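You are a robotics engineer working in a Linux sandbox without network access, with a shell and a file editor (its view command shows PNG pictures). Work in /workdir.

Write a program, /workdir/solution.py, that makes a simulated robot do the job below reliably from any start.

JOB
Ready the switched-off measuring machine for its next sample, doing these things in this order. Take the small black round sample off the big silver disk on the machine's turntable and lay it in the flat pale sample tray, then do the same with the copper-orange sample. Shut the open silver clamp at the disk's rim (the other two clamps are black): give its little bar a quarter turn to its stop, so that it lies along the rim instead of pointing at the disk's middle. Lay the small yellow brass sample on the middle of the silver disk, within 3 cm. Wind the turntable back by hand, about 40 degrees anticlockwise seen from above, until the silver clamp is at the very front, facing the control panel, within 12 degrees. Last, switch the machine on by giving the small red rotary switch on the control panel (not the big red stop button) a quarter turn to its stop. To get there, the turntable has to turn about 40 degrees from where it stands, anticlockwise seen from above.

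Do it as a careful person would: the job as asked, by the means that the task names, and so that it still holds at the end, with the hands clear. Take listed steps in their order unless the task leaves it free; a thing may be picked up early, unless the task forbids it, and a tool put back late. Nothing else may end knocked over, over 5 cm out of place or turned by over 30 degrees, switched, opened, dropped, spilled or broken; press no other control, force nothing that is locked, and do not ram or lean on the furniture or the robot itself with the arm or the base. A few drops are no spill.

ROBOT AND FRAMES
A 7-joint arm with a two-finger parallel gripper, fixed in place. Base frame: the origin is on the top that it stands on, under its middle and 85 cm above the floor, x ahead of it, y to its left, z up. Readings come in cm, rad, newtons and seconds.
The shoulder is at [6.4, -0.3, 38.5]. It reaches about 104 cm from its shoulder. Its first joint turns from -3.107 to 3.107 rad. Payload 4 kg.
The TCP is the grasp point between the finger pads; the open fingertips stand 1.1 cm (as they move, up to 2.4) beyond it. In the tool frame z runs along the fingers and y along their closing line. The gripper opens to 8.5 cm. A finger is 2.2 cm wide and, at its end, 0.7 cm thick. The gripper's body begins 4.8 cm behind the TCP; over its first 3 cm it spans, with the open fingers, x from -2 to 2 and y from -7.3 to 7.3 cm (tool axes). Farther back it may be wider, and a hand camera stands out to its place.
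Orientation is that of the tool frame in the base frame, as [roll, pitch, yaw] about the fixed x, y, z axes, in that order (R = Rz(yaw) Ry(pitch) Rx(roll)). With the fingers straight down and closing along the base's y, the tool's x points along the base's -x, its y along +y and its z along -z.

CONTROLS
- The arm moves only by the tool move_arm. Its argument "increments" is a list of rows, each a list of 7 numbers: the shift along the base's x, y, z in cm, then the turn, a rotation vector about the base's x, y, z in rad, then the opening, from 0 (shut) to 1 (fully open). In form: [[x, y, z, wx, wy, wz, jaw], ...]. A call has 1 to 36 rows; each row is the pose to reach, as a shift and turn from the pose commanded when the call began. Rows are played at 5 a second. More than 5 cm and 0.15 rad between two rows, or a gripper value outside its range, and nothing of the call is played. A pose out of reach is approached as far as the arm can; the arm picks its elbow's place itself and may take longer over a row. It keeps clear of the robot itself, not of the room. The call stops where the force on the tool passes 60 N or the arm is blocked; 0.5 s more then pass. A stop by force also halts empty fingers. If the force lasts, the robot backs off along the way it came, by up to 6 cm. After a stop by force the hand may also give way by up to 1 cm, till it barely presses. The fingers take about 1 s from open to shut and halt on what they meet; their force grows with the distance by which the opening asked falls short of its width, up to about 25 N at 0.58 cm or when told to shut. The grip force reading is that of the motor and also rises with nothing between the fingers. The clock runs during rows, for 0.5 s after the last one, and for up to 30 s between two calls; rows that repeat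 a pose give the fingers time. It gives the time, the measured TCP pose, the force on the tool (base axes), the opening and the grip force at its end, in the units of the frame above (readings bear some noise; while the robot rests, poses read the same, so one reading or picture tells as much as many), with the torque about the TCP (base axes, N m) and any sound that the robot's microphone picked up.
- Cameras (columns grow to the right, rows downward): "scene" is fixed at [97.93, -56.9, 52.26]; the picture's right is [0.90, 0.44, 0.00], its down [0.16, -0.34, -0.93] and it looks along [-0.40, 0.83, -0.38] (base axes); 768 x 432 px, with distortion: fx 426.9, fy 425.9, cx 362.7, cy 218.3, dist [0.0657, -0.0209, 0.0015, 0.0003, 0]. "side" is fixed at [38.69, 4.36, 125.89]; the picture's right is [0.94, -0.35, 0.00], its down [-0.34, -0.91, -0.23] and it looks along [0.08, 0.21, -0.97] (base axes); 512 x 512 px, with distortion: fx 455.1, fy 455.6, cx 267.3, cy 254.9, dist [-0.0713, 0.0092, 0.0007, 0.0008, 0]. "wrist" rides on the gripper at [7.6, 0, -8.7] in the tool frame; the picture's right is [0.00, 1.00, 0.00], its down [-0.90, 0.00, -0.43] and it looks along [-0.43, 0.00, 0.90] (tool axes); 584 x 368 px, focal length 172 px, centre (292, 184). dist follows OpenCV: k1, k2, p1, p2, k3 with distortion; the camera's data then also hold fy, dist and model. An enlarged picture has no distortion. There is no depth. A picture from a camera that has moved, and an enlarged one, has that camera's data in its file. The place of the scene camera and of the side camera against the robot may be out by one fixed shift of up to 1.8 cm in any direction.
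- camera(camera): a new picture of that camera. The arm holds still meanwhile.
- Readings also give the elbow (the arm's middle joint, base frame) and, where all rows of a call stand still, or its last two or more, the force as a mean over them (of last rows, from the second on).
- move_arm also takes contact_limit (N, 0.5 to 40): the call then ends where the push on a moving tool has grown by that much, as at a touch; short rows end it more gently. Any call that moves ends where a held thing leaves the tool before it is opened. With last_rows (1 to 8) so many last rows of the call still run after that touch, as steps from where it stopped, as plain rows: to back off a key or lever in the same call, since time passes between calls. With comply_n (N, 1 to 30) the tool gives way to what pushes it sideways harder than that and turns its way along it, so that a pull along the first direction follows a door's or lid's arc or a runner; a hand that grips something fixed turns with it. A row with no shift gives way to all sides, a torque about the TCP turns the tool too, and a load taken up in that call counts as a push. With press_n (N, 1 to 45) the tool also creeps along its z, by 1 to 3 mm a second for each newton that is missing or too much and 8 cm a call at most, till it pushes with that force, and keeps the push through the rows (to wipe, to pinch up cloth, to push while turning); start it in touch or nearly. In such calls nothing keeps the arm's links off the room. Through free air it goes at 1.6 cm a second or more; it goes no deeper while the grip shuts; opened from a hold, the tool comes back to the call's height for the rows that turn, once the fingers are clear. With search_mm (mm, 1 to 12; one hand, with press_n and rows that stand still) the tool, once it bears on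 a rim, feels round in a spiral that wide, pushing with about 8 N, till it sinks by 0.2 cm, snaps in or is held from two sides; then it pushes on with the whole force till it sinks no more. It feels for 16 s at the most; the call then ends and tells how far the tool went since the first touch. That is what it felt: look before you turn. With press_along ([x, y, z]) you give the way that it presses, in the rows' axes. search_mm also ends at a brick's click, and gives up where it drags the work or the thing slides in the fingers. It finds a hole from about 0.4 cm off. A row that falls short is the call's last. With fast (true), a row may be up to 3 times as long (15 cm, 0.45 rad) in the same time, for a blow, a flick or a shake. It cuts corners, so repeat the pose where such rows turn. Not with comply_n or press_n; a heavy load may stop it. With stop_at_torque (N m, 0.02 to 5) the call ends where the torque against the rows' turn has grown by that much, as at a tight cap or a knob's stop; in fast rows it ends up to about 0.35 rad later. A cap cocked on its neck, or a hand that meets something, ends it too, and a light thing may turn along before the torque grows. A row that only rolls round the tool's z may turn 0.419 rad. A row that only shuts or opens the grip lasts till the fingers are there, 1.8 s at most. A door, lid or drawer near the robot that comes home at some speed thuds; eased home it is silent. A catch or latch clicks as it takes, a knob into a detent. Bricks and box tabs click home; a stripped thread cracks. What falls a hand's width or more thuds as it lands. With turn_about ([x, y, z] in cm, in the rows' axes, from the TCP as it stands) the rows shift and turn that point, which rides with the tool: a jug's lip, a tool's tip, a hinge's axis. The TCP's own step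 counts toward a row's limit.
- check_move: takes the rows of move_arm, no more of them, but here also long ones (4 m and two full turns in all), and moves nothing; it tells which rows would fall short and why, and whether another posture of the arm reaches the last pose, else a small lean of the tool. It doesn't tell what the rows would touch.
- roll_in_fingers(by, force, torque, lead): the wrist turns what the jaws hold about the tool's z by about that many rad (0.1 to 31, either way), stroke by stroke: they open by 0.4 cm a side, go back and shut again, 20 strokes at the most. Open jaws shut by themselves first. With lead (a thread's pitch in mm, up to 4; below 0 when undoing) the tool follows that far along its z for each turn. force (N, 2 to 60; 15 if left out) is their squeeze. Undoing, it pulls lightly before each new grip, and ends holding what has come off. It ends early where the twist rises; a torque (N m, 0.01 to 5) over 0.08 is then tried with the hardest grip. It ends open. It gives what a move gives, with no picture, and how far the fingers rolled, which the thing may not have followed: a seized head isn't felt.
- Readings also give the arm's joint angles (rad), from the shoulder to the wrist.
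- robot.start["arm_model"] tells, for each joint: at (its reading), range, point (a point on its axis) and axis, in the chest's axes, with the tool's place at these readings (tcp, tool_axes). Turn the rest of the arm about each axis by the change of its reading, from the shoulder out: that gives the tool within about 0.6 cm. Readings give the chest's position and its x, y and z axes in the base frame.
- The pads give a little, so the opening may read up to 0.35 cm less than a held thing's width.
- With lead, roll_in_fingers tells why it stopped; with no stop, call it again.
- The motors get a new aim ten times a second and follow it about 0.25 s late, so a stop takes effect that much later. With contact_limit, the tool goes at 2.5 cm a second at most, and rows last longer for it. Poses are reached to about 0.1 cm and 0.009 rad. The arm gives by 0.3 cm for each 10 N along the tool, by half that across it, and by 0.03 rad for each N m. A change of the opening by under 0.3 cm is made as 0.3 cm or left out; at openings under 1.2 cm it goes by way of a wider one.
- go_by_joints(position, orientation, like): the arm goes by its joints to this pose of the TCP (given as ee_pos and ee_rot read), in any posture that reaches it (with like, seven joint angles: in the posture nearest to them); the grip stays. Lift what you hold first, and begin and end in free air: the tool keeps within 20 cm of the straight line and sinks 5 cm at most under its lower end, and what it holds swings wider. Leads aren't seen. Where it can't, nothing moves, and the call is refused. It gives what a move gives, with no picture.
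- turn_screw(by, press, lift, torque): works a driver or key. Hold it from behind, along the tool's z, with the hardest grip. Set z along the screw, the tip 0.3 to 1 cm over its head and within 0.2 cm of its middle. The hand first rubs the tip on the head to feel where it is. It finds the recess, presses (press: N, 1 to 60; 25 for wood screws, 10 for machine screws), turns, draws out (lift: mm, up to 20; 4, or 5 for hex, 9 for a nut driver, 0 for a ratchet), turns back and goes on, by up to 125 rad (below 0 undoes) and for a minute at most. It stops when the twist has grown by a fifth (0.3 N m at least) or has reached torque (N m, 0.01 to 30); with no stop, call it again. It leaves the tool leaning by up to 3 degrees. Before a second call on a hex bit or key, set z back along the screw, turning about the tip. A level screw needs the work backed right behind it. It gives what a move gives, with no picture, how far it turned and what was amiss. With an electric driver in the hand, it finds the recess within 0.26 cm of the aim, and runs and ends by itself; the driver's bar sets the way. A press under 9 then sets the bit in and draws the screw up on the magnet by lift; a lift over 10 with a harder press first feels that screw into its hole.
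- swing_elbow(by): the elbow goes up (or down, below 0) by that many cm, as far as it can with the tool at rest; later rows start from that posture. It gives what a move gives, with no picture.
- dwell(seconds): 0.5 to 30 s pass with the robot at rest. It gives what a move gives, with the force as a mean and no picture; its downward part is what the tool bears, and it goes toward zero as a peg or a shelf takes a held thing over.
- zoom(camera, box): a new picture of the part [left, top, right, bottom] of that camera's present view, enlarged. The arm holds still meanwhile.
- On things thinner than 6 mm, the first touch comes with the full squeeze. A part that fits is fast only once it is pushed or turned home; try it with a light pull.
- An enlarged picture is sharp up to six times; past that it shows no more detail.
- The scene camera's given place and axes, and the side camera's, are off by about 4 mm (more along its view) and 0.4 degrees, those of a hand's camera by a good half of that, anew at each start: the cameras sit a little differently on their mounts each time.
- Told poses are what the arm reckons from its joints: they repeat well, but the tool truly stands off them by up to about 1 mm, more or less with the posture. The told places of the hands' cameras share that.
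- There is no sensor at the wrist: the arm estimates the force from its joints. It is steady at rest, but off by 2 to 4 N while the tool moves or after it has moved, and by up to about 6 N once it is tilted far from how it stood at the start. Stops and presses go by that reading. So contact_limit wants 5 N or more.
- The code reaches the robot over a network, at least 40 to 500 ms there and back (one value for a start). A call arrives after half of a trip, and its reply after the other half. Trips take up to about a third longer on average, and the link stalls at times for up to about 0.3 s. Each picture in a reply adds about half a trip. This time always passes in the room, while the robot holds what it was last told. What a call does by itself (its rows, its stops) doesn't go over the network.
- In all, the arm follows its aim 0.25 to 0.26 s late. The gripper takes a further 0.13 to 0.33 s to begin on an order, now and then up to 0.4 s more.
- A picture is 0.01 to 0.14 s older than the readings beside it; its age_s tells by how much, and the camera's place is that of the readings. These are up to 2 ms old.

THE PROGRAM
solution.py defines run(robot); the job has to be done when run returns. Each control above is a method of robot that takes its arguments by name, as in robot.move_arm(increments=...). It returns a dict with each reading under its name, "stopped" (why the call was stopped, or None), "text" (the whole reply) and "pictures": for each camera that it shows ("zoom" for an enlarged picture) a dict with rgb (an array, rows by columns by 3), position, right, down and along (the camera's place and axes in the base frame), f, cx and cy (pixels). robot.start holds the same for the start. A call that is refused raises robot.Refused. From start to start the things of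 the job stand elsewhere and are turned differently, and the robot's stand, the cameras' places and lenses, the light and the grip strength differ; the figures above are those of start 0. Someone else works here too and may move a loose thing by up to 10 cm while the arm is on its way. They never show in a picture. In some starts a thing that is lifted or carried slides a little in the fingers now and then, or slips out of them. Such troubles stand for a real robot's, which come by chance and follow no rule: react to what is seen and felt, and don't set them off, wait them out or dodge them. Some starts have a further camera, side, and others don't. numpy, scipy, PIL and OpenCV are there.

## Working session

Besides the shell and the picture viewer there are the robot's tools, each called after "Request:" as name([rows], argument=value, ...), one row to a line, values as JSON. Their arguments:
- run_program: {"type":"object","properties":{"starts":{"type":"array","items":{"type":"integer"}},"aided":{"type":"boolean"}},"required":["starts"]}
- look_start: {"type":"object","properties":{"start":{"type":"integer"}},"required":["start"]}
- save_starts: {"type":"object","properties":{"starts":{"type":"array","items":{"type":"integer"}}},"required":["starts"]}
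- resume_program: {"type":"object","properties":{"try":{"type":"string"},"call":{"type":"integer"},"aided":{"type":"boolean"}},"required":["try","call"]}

Start 0 reads:
clock: 0.0
ee_pos: [24.8, 28.31, 47.38]
ee_rot: [-3.142, 0.0, 3.141]
wrist_force: [0.0, 0.0, 0.0]
wrist_torque: [0.0, 0.0, 0.0]
grip_width: 8.52
gripper_force: 0.1
joint angles: [0.979, 0.061, -0.002, 1.578, 0.0, 1.503, 2.161]
elbow: [7.91, 1.9, 80.51]
chest position: [-0.0, -0.0, 38.48]
chest axes: [[1.0, 0.0, 0.0], [0.0, 1.0, 0.0], [0.0, 0.0, 1.0]]
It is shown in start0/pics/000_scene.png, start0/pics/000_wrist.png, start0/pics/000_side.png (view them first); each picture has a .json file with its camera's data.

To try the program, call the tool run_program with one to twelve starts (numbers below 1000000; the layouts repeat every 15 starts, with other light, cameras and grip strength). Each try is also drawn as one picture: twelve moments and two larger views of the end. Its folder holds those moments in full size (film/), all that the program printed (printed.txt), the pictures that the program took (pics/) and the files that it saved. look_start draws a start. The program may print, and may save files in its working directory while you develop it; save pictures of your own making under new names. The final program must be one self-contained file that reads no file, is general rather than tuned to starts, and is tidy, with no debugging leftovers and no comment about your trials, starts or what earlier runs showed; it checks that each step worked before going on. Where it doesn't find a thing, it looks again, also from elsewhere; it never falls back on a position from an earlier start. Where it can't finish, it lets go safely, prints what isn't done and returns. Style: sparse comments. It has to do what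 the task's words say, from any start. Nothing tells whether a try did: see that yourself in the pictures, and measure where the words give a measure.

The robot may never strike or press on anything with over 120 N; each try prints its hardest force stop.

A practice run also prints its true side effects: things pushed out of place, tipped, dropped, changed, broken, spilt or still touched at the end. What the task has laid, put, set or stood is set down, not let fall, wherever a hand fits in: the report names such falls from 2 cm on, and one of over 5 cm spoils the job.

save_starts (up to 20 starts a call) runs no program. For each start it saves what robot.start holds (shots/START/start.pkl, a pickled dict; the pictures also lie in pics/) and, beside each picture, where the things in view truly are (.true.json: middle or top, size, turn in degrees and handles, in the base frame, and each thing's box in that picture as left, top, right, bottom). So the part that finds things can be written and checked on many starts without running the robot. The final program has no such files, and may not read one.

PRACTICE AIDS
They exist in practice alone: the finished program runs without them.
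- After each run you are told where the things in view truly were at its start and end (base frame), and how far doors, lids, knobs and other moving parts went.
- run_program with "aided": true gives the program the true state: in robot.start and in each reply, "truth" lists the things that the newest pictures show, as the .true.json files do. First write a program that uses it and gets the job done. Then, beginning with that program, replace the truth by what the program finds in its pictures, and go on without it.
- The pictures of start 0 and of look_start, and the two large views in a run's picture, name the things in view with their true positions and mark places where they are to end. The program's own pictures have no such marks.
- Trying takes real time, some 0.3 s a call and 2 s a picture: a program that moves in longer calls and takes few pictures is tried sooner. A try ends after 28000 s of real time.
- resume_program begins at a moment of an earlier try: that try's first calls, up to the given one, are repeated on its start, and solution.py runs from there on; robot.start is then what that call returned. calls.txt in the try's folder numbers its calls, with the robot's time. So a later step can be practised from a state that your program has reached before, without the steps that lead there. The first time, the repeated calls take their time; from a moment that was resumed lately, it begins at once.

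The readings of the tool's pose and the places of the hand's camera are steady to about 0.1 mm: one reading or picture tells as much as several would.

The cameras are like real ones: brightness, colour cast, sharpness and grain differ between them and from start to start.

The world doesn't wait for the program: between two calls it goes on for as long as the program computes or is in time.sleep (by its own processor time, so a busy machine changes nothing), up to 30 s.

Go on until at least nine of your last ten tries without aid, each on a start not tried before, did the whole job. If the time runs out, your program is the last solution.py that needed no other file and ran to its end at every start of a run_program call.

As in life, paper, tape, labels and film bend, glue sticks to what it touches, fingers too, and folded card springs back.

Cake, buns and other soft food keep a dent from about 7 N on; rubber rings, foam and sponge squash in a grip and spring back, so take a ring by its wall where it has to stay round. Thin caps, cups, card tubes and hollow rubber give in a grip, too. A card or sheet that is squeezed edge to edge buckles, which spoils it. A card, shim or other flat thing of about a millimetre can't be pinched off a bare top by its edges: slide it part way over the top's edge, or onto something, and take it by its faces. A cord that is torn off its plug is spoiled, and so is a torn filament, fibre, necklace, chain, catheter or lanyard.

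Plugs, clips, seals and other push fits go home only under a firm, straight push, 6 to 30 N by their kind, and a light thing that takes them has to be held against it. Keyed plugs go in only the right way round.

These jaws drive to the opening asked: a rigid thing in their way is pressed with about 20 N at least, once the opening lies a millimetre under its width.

```bash
cd /workdir; ls -laR . | head -50; cat start0/pics/*.json; nproc; free -g; python3 -c "import cv2, scipy, numpy; print(cv2.__version__, scipy.__version__, numpy.__version__)"
```

```text
.:
total 16
drwxr-xr-x  4 agent agent 4096 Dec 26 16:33 .
drwxr-xr-x 22 root  root  4096 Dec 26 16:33 ..
drwxr-xr-x  2 agent agent 4096 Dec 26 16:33 pics
drwxr-xr-x  3 agent agent 4096 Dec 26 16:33 start0

./pics:
total 8
drwxr-xr-x 2 agent agent 4096 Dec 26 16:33 .
drwxr-xr-x 4 agent agent 4096 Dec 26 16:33 ..

./start0:
total 12
drwxr-xr-x 3 agent agent 4096 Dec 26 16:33 .
drwxr-xr-x 4 agent agent 4096 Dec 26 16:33 ..
drwxr-xr-x 2 agent agent 4096 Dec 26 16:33 pics

./start0/pics:
total 1188
drwxr-xr-x 2 agent agent   4096 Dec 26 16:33 .
drwxr-xr-x 3 agent agent   4096 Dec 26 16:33 ..
-rw-r--r-- 1 agent agent    270 Jan  1  1970 000_scene.json
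-rw-r--r-- 1 agent agent 480841 Jan  1  1970 000_scene.png
-rw-r--r-- 1 agent agent    272 Jan  1  1970 000_side.json
-rw-r--r-- 1 agent agent 361623 Jan  1  1970 000_side.png
-rw-r--r-- 1 agent agent    194 Jan  1  1970 000_wrist.json
-rw-r--r-- 1 agent agent 347770 Jan  1  1970 000_wrist.png
{"position": [97.93, -56.9, 52.26], "right": [0.9001, 0.4356, 0.0], "down": [0.1645, -0.34, -0.9259], "along": [-0.4033, 0.8335, -0.3777], "f": 426.9, "cx": 362.7, "cy": 218.3, "fy": 425.9, "dist": [0.0657, -0.0209, 0.0015, 0.0003, 0], "model": "radial", "age_s": 0.044}{"position": [38.69, 4.36, 125.89], "right": [0.9366, -0.3504, 0.0], "down": [-0.3411, -0.9116, -0.2295], "along": [0.0804, 0.2149, -0.9733], "f": 455.1, "cx": 267.3, "cy": 254.9, "fy": 455.6, "dist": [-0.0713, 0.0092, 0.0007, 0.0008, 0], "model": "radial", "age_s": 0.04}{"position": [17.19, 28.16, 56.17], "right": [-0.0001, 1.0, -0.0004], "down": [0.9027, 0.0002, 0.4302], "along": [0.4302, -0.0003, -0.9027], "f": 172.5, "cx": 292.0, "cy": 184.0, "age_s": 0.025}2
               total        used        free      shared  buff/cache   available
Mem:               3           0           3           0           0           3
Swap:              0           0           0
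4.12.0 1.16.1 2.3.5
```

View /workdir/start0/pics/000_scene.png

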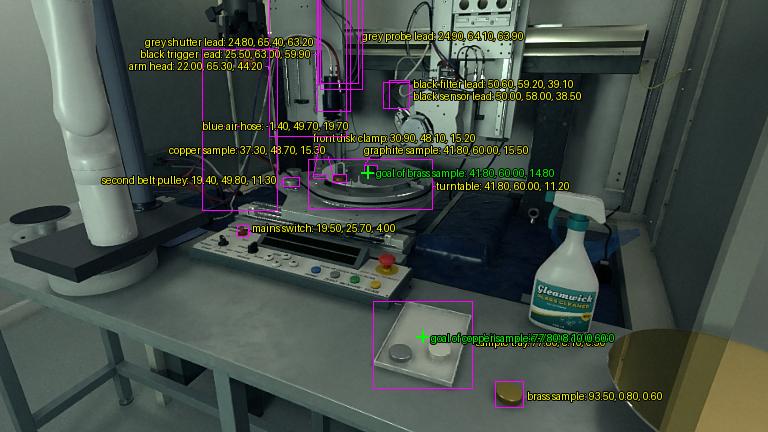

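View /workdir/start0/pics/000_wrist.png

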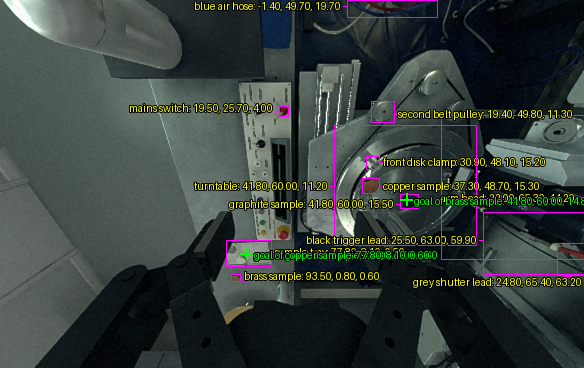

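View /workdir/start0/pics/000_side.png

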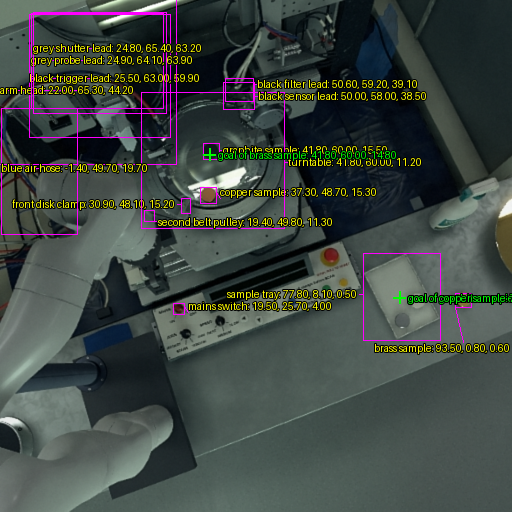

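Request:
save_starts(starts=[0,1,2,3,4,5,6,7,8,9,10,11,12,13,14])

```text
shots/0: start.pkl, pics/000_scene.true.json, pics/000_wrist.true.json, pics/000_side.true.json
shots/1: start.pkl, pics/000_scene.true.json, pics/000_wrist.true.json, pics/000_side.true.json
shots/2: start.pkl, pics/000_scene.true.json, pics/000_wrist.true.json, pics/000_side.true.json
shots/3: start.pkl, pics/000_scene.true.json, pics/000_wrist.true.json, pics/000_side.true.json
shots/4: start.pkl, pics/000_scene.true.json, pics/000_wrist.true.json, pics/000_side.true.json
shots/5: start.pkl, pics/000_scene.true.json, pics/000_wrist.true.json, pics/000_side.true.json
shots/6: start.pkl, pics/000_scene.true.json, pics/000_wrist.true.json, pics/000_side.true.json
shots/7: start.pkl, pics/000_scene.true.json, pics/000_wrist.true.json, pics/000_side.true.json
shots/8: start.pkl, pics/000_scene.true.json, pics/000_wrist.true.json, pics/000_side.true.json
shots/9: start.pkl, pics/000_scene.true.json, pics/000_wrist.true.json, pics/000_side.true.json
shots/10: start.pkl, pics/000_scene.true.json, pics/000_wrist.true.json, pics/000_side.true.json
shots/11: start.pkl, pics/000_scene.true.json, pics/000_wrist.true.json, pics/000_side.true.json
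shots/12: start.pkl, pics/000_scene.true.json, pics/000_wrist.true.json, pics/000_side.true.json
shots/13: start.pkl, pics/000_scene.true.json, pics/000_wrist.true.json, pics/000_side.true.json
shots/14: start.pkl, pics/000_scene.true.json, pics/000_wrist.true.json, pics/000_side.true.json
```

```bash
cd /workdir; ls shots/0 shots/0/pics; python3 -c "
import json
print(json.dumps(json.load(open('shots/0/pics/000_scene.true.json')),indent=None))
import pickle
d=pickle.load(open('shots/0/start.pkl','rb'))
for k,v in d.items():
    if k=='pictures':
        for c,p in v.items(): print(c,{a:(b if a!='rgb' else b.shape) for a,b in p.items()})
    else: print(k,v)
"
```

```text
shots/0:
pics
start.pkl

shots/0/pics:
000_scene.json
000_scene.png
000_scene.true.json
000_side.json
000_side.png
000_side.true.json
000_wrist.json
000_wrist.png
000_wrist.true.json
{"time_s": 0.0, "things": [{"name": "graphite sample", "centre": [41.8, 60.0, 15.5], "size": [4.0, 4.0, 1.4], "yaw": 0.0, "tilt": 0, "foot_top_z": [14.8, 16.2], "box": [364, 165, 377, 173]}, {"name": "sample tray", "centre": [77.8, 8.1, 0.5], "size": [20.0, 13.5, 0.9], "yaw": 94.0, "tilt": 0, "foot_top_z": [0.0, 0.9], "box": [373, 301, 472, 388]}, {"name": "copper sample", "centre": [37.3, 48.7, 15.3], "size": [4.0, 4.0, 1.0], "yaw": 80.0, "tilt": 0, "foot_top_z": [14.8, 15.8], "box": [332, 174, 346, 182]}, {"name": "front disk clamp", "centre": [30.9, 48.1, 15.2], "handles": [[30.9, 48.1, 15.2]], "moves": "turns", "axis": [0.0, 0.0, 1.0], "pivot": [30.9, 48.1, 15.2], "now": 90.0, "shut_open": [0.0, 90.0], "box": [313, 174, 326, 178]}, {"name": "brass sample", "centre": [93.5, 0.8, 0.6], "size": [4.0, 4.0, 1.2], "yaw": -24.0, "tilt": 0, "foot_top_z": [0.0, 1.2], "box": [495, 381, 523, 407]}, {"name": "middle of the circular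 disk", "top": [41.8, 60.0, 14.8], "size": [1.6, 1.6], "yaw": -40.0}, {"name": "turntable", "centre": [41.8, 60.0, 11.2], "moves": "turns", "axis": [0.0, 0.0, 1.0], "pivot": [41.8, 60.0, 13.1], "now": -40.0, "shut_open": [0.0, 360.0], "box": [308, 159, 432, 209]}, {"name": "mains switch", "centre": [19.5, 25.7, 4.0], "handles": [[19.5, 25.7, 4.5]], "moves": "turns", "axis": [0.0, 0.0, -1.0], "pivot": [19.5, 25.7, 3.0], "now": 0.0, "shut_open": [0.0, 90.0], "box": [237, 225, 248, 236]}, {"name": "black trigger lead", "centre": [25.5, 63.0, 59.9], "corners": [[13.5, 64.0, 79.9], [13.5, 64.0, 79.9], [32.9, 58.8, 32.3], [34.5, 61.2, 44.5]], "top_z": 81.8, "box": [317, -7, 350, 111]}, {"name": "arm head", "centre": [22.0, 65.3, 44.2], "moves": "slides", "axis": [0.0, 0.0, -1.0], "now": 0.0, "shut_open": [0.0, 7.2], "box": [269, -7, 346, 136]}, {"name": "grey probe lead", "centre": [24.9, 64.1, 63.9], "corners": [[12.7, 65.1, 80.3], [12.7, 65.1, 80.3], [36.2, 62.4, 46.4], [36.3, 62.8, 49.1]], "top_z": 82.7, "box": [318, -7, 358, 83]}, {"name": "black sensor lead", "centre": [50.0, 58.0, 38.5], "corners": [[54.2, 58.4, 41.5], [46.9, 57.8, 37.7], [46.9, 57.8, 37.7], [54.2, 58.4, 41.5]], "top_z": 41.5, "box": [383, 82, 409, 108]}, {"name": "grey shutter lead", "centre": [24.8, 65.4, 63.2], "corners": [[12.0, 66.1, 80.1], [12.0, 66.1, 80.1], [36.0, 63.2, 42.5], [36.8, 64.3, 47.9]], "top_z": 83.5, "box": [320, -7, 362, 89]}, {"name": "black filter lead", "centre": [50.6, 59.2, 39.1], "corners": [[54.3, 59.2, 41.9], [48.1, 59.2, 39.8], [48.1, 59.2, 39.8], [54.3, 59.2, 41.9]], "top_z": 42.0, "box": [389, 80, 409, 108]}, {"name": "second belt pulley", "centre": [19.4, 49.8, 11.3], "moves": "turns", "axis": [0.0, 0.0, 1.0], "pivot": [19.4, 49.8, 11.3], "now": 358.1, "shut_open": [0.0,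 360.0], "box": [283, 177, 299, 186]}, {"name": "blue air hose", "centre": [-1.4, 49.7, 19.7], "corners": [[6.4, 65.1, 49.5], [-18.5, 33.0, 2.0], [-14.4, 33.3, 1.6], [6.4, 65.1, 49.5]], "top_z": 49.5, "box": [202, 49, 277, 210]}]}
stopped None
text clock: 0.0
ee_pos: [24.8, 28.31, 47.38]
ee_rot: [-3.142, 0.0, 3.141]
wrist_force: [0.0, 0.0, 0.0]
wrist_torque: [0.0, 0.0, 0.0]
grip_width: 8.52
gripper_force: 0.1
joint angles: [0.979, 0.061, -0.002, 1.578, 0.0, 1.503, 2.161]
elbow: [7.91, 1.9, 80.51]
chest position: [-0.0, -0.0, 38.48]
chest axes: [[1.0, 0.0, 0.0], [0.0, 1.0, 0.0], [0.0, 0.0, 1.0]]
clock 0.0
ee_pos [24.8, 28.31, 47.38]
ee_rot [-3.142, 0.0, 3.141]
wrist_force [0.0, 0.0, 0.0]
wrist_torque [0.0, 0.0, 0.0]
grip_width 8.52
gripper_force 0.1
joint angles [0.979, 0.061, -0.002, 1.578, 0.0, 1.503, 2.161]
elbow [7.91, 1.9, 80.51]
chest position [-0.0, -0.0, 38.48]
chest axes [[1.0, 0.0, 0.0], [0.0, 1.0, 0.0], [0.0, 0.0, 1.0]]
scene {'position': array([ 97.93, -56.9 ,  52.26]), 'right': array([0.9001, 0.4356, 0.    ]), 'down': array([ 0.1645, -0.34  , -0.9259]), 'along': array([-0.4033,  0.8335, -0.3777]), 'f': 426.9, 'cx': 362.7, 'cy': 218.3, 'fy': 425.9, 'dist': array([ 0.0657, -0.0209,  0.0015,  0.0003,  0.    ]), 'model': 'radial', 'age_s': 0.044, 'rgb': (432, 768, 3)}
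wrist {'position': array([17.19, 28.16, 56.17]), 'right': array([-1.e-04,  1.e+00, -4.e-04]), 'down': array([9.027e-01, 2.000e-04, 4.302e-01]), 'along': array([ 4.302e-01, -3.000e-04, -9.027e-01]), 'f': 172.5, 'cx': 292.0, 'cy': 184.0, 'age_s': 0.025, 'rgb': (368, 584, 3)}
side {'position': array([ 38.69,   4.36, 125.89]), 'right': array([ 0.9366, -0.3504,  0.    ]), 'down': array([-0.3411, -0.9116, -0.2295]), 'along': array([ 0.0804,  0.2149, -0.9733]), 'f': 455.1, 'cx': 267.3, 'cy': 254.9, 'fy': 455.6, 'dist': array([-0.0713,  0.0092,  0.0007,  0.0008,  0.    ]), 'model': 'radial', 'age_s': 0.04, 'rgb': (512, 512, 3)}
arm_model {'at': [0.97948, 0.06196, -0.00105, 1.57725, 0.0, 1.5022, 2.16142], 'range': [[-3.05433, 3.05433], [-2.19911, 2.19911], [-3.05433, 3.05433], [0.03491, 2.53073], [-3.05433, 3.05433], [-2.04204, 2.04204], [-3.05433, 3.05433]], 'point': [[6.0, 0.0, -12.83], [6.45, -0.3, 0.0], [7.7, 0.43, 21.0], [7.9, 1.86, 42.0], [18.94, 19.49, 40.58], [24.81, 28.28, 39.85], [24.8, 28.29, 23.11]], 'axis': [[0.0, 0.0, 1.0], [-0.8302, 0.5575, 0.0], [-0.0345, -0.0513, -0.9981], [-0.8308, 0.5566, 0.0001], [-0.5553, -0.8288, 0.0683], [-0.8308, 0.5566, 0.0], [-0.0002, -0.0002, 1.0]], 'slides': [False, False, False, False, False, False, False], 'tcp': [24.8, 28.3, 8.9], 'tool_axes': [[-1.0, -0.0004, -0.0002], [-0.0004, 1.0, 0.0002], [0.0002, 0.0002, -1.0]]}
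```

```bash
cd /workdir; cat > summ.py <<'E'
import json,pickle,glob,sys
for s in map(int,sys.argv[1:]):
    th={}
    for f in glob.glob(f'shots/{s}/pics/*.true.json'):
        for t in json.load(open(f))['things']: th[t['name']]=t
    d=pickle.load(open(f'shots/{s}/start.pkl','rb'))
    print('---',s,d['ee_pos'],d['ee_rot'],list(d['pictures']),d['chest position'], 'scene',d['pictures']['scene']['position'], 'wf',d['pictures']['wrist']['f'])
    for n in ['graphite sample','copper sample','brass sample','sample tray','front disk clamp','turntable','middle of the circular disk','mains switch','arm head','second belt pulley']:
        t=th.get(n)
        if t: print('   ',n,t.get('centre',t.get('top')),t.get('size',''),t.get('yaw',''),t.get('now',''))
    print('    others',[n for n in th if 'lead' not in n and n not in ['graphite sample','copper sample','brass sample','sample tray','front disk clamp','turntable','middle of the circular disk','mains switch','arm head','second belt pulley']])
E
python3 summ.py $(seq 0 14)
```

```text
--- 0 [24.8, 28.31, 47.38] [-3.142, 0.0, 3.141] ['scene', 'wrist', 'side'] [-0.0, -0.0, 38.48] scene [ 97.93 -56.9   52.26] wf 172.5
    graphite sample [41.8, 60.0, 15.5] [4.0, 4.0, 1.4] 0.0 
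    copper sample [37.3, 48.7, 15.3] [4.0, 4.0, 1.0] 80.0 
    brass sample [93.5, 0.8, 0.6] [4.0, 4.0, 1.2] -24.0 
    sample tray [77.8, 8.1, 0.5] [20.0, 13.5, 0.9] 94.0 
    front disk clamp [30.9, 48.1, 15.2]   90.0
    turntable [41.8, 60.0, 11.2]   -40.0
    middle of the circular disk [41.8, 60.0, 14.8] [1.6, 1.6] -40.0 
    mains switch [19.5, 25.7, 4.0]   0.0
    arm head [22.0, 65.3, 44.2]   0.0
    second belt pulley [19.4, 49.8, 11.3]   358.1
    others ['blue air hose']
--- 1 [11.02, 35.97, 47.53] [3.141, 0.0, 3.141] ['scene', 'wrist', 'side'] [-0.01, 0.0, 38.48] scene [117.6  -38.93  49.15] wf 172.5
    graphite sample [41.8, 60.0, 15.5] [4.0, 4.0, 1.4] 0.0 
    copper sample [32.7, 65.1, 15.3] [4.0, 4.0, 1.0] -95.0 
    brass sample [65.5, -10.1, 0.6] [4.0, 4.0, 1.2] 30.0 
    sample tray [86.1, 5.8, 0.5] [20.0, 13.5, 0.9] -117.0 
    front disk clamp [30.9, 48.1, 15.2]   90.0
    turntable [41.8, 60.0, 11.2]   -40.0
    middle of the circular disk [41.8, 60.0, 14.8] [1.6, 1.6] -40.0 
    mains switch [19.5, 25.7, 4.0]   0.0
    arm head [22.0, 65.3, 44.2]   0.0
    others ['blue air hose', 'red air hose', 'white probe cable', 'arm carriage']
--- 2 [38.91, 24.47, 47.53] [3.141, 0.002, -3.141] ['scene', 'wrist', 'side'] [-0.01, 0.0, 38.47] scene [128.56  -6.79  53.01] wf 172.5
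    graphite sample [41.8, 60.0, 15.5] [4.0, 4.0, 1.4] 0.0 
    copper sample [40.6, 71.3, 15.3] [4.0, 4.0, 1.0] 52.0 
    brass sample [52.3, -3.8, 0.6] [4.0, 4.0, 1.2] 98.0 
    sample tray [81.7, 10.0, 0.5] [20.0, 13.5, 0.9] -102.0 
    front disk clamp [30.9, 48.1, 15.2]   90.0
    turntable [41.8, 60.0, 11.2]   -40.0
    middle of the circular disk [41.8, 60.0, 14.8] [1.6, 1.6] -40.0 
    mains switch [19.5, 25.7, 4.0]   0.0
    arm head [22.0, 65.3, 44.2]   0.0
    others ['sensor drum', 'jog up key', 'jog right key', 'jog left key']
--- 3 [33.95, 31.02, 49.05] [3.141, 0.0, 3.14] ['scene', 'wrist', 'side'] [-0.0, -0.01, 38.47] scene [ 108.65 -123.53   51.64] wf 172.5
    graphite sample [41.8, 60.0, 15.5] [4.0, 4.0, 1.4] 0.0 
    copper sample [36.6, 68.2, 15.3] [4.0, 4.0, 1.0] 100.0 
    brass sample [67.3, -4.0, 0.6] [4.0, 4.0, 1.2] 161.0 
    sample tray [80.4, 20.3, 0.5] [20.0, 13.5, 0.9] -113.0 
    front disk clamp [30.9, 48.1, 15.2]   90.0
    turntable [41.8, 60.0, 11.2]   -40.0
    middle of the circular disk [41.8, 60.0, 14.8] [1.6, 1.6] -40.0 
    mains switch [19.5, 25.7, 4.0]   0.0
    arm head [22.0, 65.3, 44.2]   0.0
    second belt pulley [19.4, 49.8, 11.3]   358.1
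    others ['sensor drum']
--- 4 [47.17, 26.48, 40.88] [-3.141, 0.0, -3.14] ['scene', 'wrist', 'side'] [0.0, -0.01, 38.47] scene [136.02 -16.    60.31] wf 172.5
    graphite sample [41.8, 60.0, 15.5] [4.0, 4.0, 1.4] 0.0 
    copper sample [53.4, 56.1, 15.3] [4.0, 4.0, 1.0] 171.0 
    brass sample [62.2, 1.6, 0.6] [4.0, 4.0, 1.2] 136.0 
    sample tray [91.4, 8.1, 0.5] [20.0, 13.5, 0.9] -145.0 
    front disk clamp [30.9, 48.1, 15.2]   90.0
    turntable [41.8, 60.0, 11.2]   -40.0
    middle of the circular disk [41.8, 60.0, 14.8] [1.6, 1.6] -40.0 
    mains switch [19.5, 25.7, 4.0]   0.0
    others ['sensor drum', 'home key', 'emergency stop', 'jog right key', 'jog up key', 'zero key']
--- 5 [10.96, 35.99, 45.03] [3.141, 0.0, 3.141] ['scene', 'wrist', 'side'] [-0.0, 0.0, 38.48] scene [  49.26 -108.14   47.57] wf 172.5
    graphite sample [41.8, 60.0, 15.5] [4.0, 4.0, 1.4] 0.0 
    copper sample [43.2, 48.8, 15.3] [4.0, 4.0, 1.0] -146.0 
    brass sample [58.8, 2.6, 0.6] [4.0, 4.0, 1.2] 150.0 
    sample tray [96.1, 6.0, 0.5] [20.0, 13.5, 0.9] 16.0 
    front disk clamp [30.9, 48.1, 15.2]   90.0
    turntable [41.8, 60.0, 11.2]   -40.0
    middle of the circular disk [41.8, 60.0, 14.8] [1.6, 1.6] -40.0 
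    mains switch [19.5, 25.7, 4.0]   0.0
    arm head [22.0, 65.3, 44.2]   0.0
    second belt pulley [19.4, 49.8, 11.3]   358.1
    others ['blue air hose', 'red air hose', 'white probe cable']
--- 6 [23.34, 29.47, 49.9] [-3.14, 0.0, 3.142] ['scene', 'wrist', 'side'] [-0.01, 0.01, 38.5] scene [ 48.77 -73.01  48.03] wf 172.5
    graphite sample [36.8, 60.0, 15.5] [4.0, 4.0, 1.4] 0.0 
    copper sample [33.3, 48.9, 15.3] [4.0, 4.0, 1.0] -25.0 
    brass sample [52.7, 0.6, 0.6] [4.0, 4.0, 1.2] -82.0 
    sample tray [89.3, 3.2, 0.5] [20.0, 13.5, 0.9] 123.0 
    front disk clamp [25.9, 48.1, 15.2]   90.0
    turntable [36.8, 60.0, 11.2]   -40.0
    middle of the circular disk [36.8, 60.0, 14.8] [1.6, 1.6] -40.0 
    mains switch [14.5, 25.7, 4.0]   0.0
    arm head [17.0, 65.3, 44.2]   0.0
    second belt pulley [14.4, 49.8, 11.3]   358.1
    others []
--- 7 [39.13, 24.11, 43.63] [-3.141, 0.0, -3.14] ['scene', 'wrist', 'side'] [0.0, -0.0, 38.49] scene [ 85.68 -51.91  60.42] wf 172.5
    graphite sample [36.8, 60.0, 15.5] [4.0, 4.0, 1.4] 0.0 
    copper sample [34.7, 69.9, 15.3] [4.0, 4.0, 1.0] 114.0 
    brass sample [81.1, 0.8, 0.6] [4.0, 4.0, 1.2] -119.0 
    sample tray [64.6, 0.0, 0.5] [20.0, 13.5, 0.9] 105.0 
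    front disk clamp [25.9, 48.1, 15.2]   90.0
    turntable [36.8, 60.0, 11.2]   -40.0
    middle of the circular disk [36.8, 60.0, 14.8] [1.6, 1.6] -40.0 
    mains switch [14.5, 25.7, 4.0]   0.0
    others ['sensor drum', 'jog right key', 'jog up key', 'home key', 'jog down key', 'jog left key']
--- 8 [44.02, 13.2, 48.6] [-3.14, 0.0, 3.142] ['scene', 'wrist', 'side'] [-0.01, 0.0, 38.49] scene [ 135.41 -118.18   53.34] wf 172.5
    graphite sample [41.8, 60.0, 15.5] [4.0, 4.0, 1.4] 0.0 
    copper sample [35.3, 54.6, 15.3] [4.0, 4.0, 1.0] -51.0 
    brass sample [68.2, -3.9, 0.6] [4.0, 4.0, 1.2] 52.0 
    sample tray [86.8, 8.0, 0.5] [20.0, 13.5, 0.9] -83.0 
    front disk clamp [30.9, 48.1, 15.2]   90.0
    turntable [41.8, 60.0, 11.2]   -40.0
    middle of the circular disk [41.8, 60.0, 14.8] [1.6, 1.6] -40.0 
    mains switch [19.5, 25.7, 4.0]   0.0
    others []
--- 9 [33.5, 17.14, 49.7] [-3.14, 0.0, -3.141] ['scene', 'wrist', 'side'] [-0.01, -0.0, 38.47] scene [ 86.05 -58.61  65.43] wf 172.5
    graphite sample [36.8, 60.0, 15.5] [4.0, 4.0, 1.4] 0.0 
    copper sample [38.1, 54.2, 15.3] [4.0, 4.0, 1.0] 97.0 
    brass sample [79.2, -9.5, 0.6] [4.0, 4.0, 1.2] -142.0 
    sample tray [87.4, 7.7, 0.5] [20.0, 13.5, 0.9] -113.0 
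    front disk clamp [25.9, 48.1, 15.2]   90.0
    turntable [36.8, 60.0, 11.2]   -40.0
    middle of the circular disk [36.8, 60.0, 14.8] [1.6, 1.6] -40.0 
    mains switch [14.5, 25.7, 4.0]   0.0
    others []
--- 10 [31.79, 33.19, 40.43] [3.141, 0.0, 3.141] ['scene', 'wrist', 'side'] [-0.01, 0.01, 38.47] scene [ 86.41 -51.52  44.61] wf 172.5
    graphite sample [36.8, 60.0, 15.5] [4.0, 4.0, 1.4] 0.0 
    copper sample [30.2, 53.6, 15.3] [4.0, 4.0, 1.0] -54.0 
    brass sample [64.5, -4.2, 0.6] [4.0, 4.0, 1.2] 57.0 
    sample tray [76.5, 19.7, 0.5] [20.0, 13.5, 0.9] 90.0 
    front disk clamp [25.9, 48.1, 15.2]   90.0
    turntable [36.8, 60.0, 11.2]   -40.0
    middle of the circular disk [36.8, 60.0, 14.8] [1.6, 1.6] -40.0 
    mains switch [14.5, 25.7, 4.0]   0.0
    arm head [17.0, 65.3, 44.2]   0.0
    second belt pulley [14.4, 49.8, 11.3]   358.1
    others ['sensor drum', 'circular disk', 'jog up key']
--- 11 [24.28, 41.27, 40.74] [-3.141, 0.0, -3.141] ['scene', 'wrist', 'side'] [0.0, -0.0, 38.46] scene [161.71   4.52  63.25] wf 172.5
    graphite sample [36.8, 60.0, 15.5] [4.0, 4.0, 1.4] 0.0 
    copper sample [25.6, 57.6, 15.3] [4.0, 4.0, 1.0] -50.0 
    brass sample [55.1, 10.7, 0.6] [4.0, 4.0, 1.2] -49.0 
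    sample tray [75.9, 9.7, 0.5] [20.0, 13.5, 0.9] 97.0 
    front disk clamp [25.9, 48.1, 15.2]   90.0
    turntable [36.8, 60.0, 11.2]   -40.0
    middle of the circular disk [36.8, 60.0, 14.8] [1.6, 1.6] -40.0 
    mains switch [14.5, 25.7, 4.0]   0.0
    arm head [17.0, 65.3, 44.2]   0.0
    second belt pulley [14.4, 49.8, 11.3]   358.1
    others ['circular disk']
--- 12 [31.41, 30.5, 40.44] [3.142, 0.0, -3.138] ['scene', 'wrist', 'side'] [-0.01, 0.01, 38.48] scene [123.65 -31.93  44.32] wf 172.5
    graphite sample [36.8, 60.0, 15.5] [4.0, 4.0, 1.4] 0.0 
    copper sample [28.9, 65.6, 15.3] [4.0, 4.0, 1.0] 176.0 
    brass sample [47.8, -7.9, 0.6] [4.0, 4.0, 1.2] -43.0 
    sample tray [85.4, -1.0, 0.5] [20.0, 13.5, 0.9] 96.0 
    front disk clamp [25.9, 48.1, 15.2]   90.0
    turntable [36.8, 60.0, 11.2]   -40.0
    middle of the circular disk [36.8, 60.0, 14.8] [1.6, 1.6] -40.0 
    mains switch [14.5, 25.7, 4.0]   0.0
    arm head [17.0, 65.3, 44.2]   0.0
    second belt pulley [14.4, 49.8, 11.3]   358.1
    others ['sensor drum', 'jog up key', 'speed dial', 'jog left key']
--- 13 [45.29, -8.0, 49.48] [3.142, 0.0, -3.142] ['scene', 'wrist', 'side'] [0.0, -0.01, 38.5] scene [-54.5  -82.1   67.18] wf 172.5
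    graphite sample [60.0, -36.8, 15.5] [4.0, 4.0, 1.4] -90.0 
    copper sample [68.0, -34.9, 15.3] [4.0, 4.0, 1.0] -65.0 
    brass sample [3.0, -44.2, 0.6] [4.0, 4.0, 1.2] -139.0 
    sample tray [8.5, -88.9, 0.5] [20.0, 13.5, 0.9] 119.0 
    front disk clamp [48.1, -25.9, 15.2]   90.0
    turntable [60.0, -36.8, 11.2]   -40.0
    middle of the circular disk [60.0, -36.8, 14.8] [1.6, 1.6] -130.0 
    mains switch [25.7, -14.5, 4.0]   0.0
    arm head [65.3, -17.0, 44.2]   0.0
    others ['arm carriage', 'blue air hose', 'red air hose', 'white probe cable']
--- 14 [45.62, -5.63, 46.97] [3.142, 0.0, -3.141] ['scene', 'wrist', 'side'] [-0.01, -0.01, 38.5] scene [  32.08 -107.06   57.24] wf 172.5
    graphite sample [72.0, 12.9, 15.5] [4.0, 4.0, 1.4] -45.0 
    copper sample [65.6, 19.4, 15.3] [4.0, 4.0, 1.0] -157.0 
    brass sample [55.0, -64.5, 0.6] [4.0, 4.0, 1.2] 178.0 
    sample tray [72.7, -43.3, 0.5] [20.0, 13.5, 0.9] -45.0 
    front disk clamp [55.8, 12.2, 15.2]   90.0
    turntable [72.0, 12.9, 11.2]   -40.0
    middle of the circular disk [72.0, 12.9, 14.8] [1.6, 1.6] -85.0 
    mains switch [32.0, 4.4, 4.0]   0.0
    arm head [61.7, 30.6, 44.2]   0.0
    others ['sensor drum', 'jog up key']
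```

```bash
cd /workdir; mkdir -p tmp; python3 -c "
import cv2,numpy as np
for cam in ['scene','wrist','side']:
    ims=[cv2.imread(f'shots/{s}/pics/000_{cam}.png') for s in range(15)]
    ims=[cv2.resize(i,(ims[0].shape[1],ims[0].shape[0])) for i in ims]
    if cam=='side':
        rows=[np.hstack(ims[i:i+4]) if i<12 else np.hstack(ims[12:]+[ims[0]*0]) for i in range(0,15,4)]
    else:
        rows=[np.hstack(ims[i:i+3]) for i in range(0,15,3)]
    cv2.imwrite(f'tmp/all_{cam}.png',np.vstack(rows))
"
```

```text
(no output)
```

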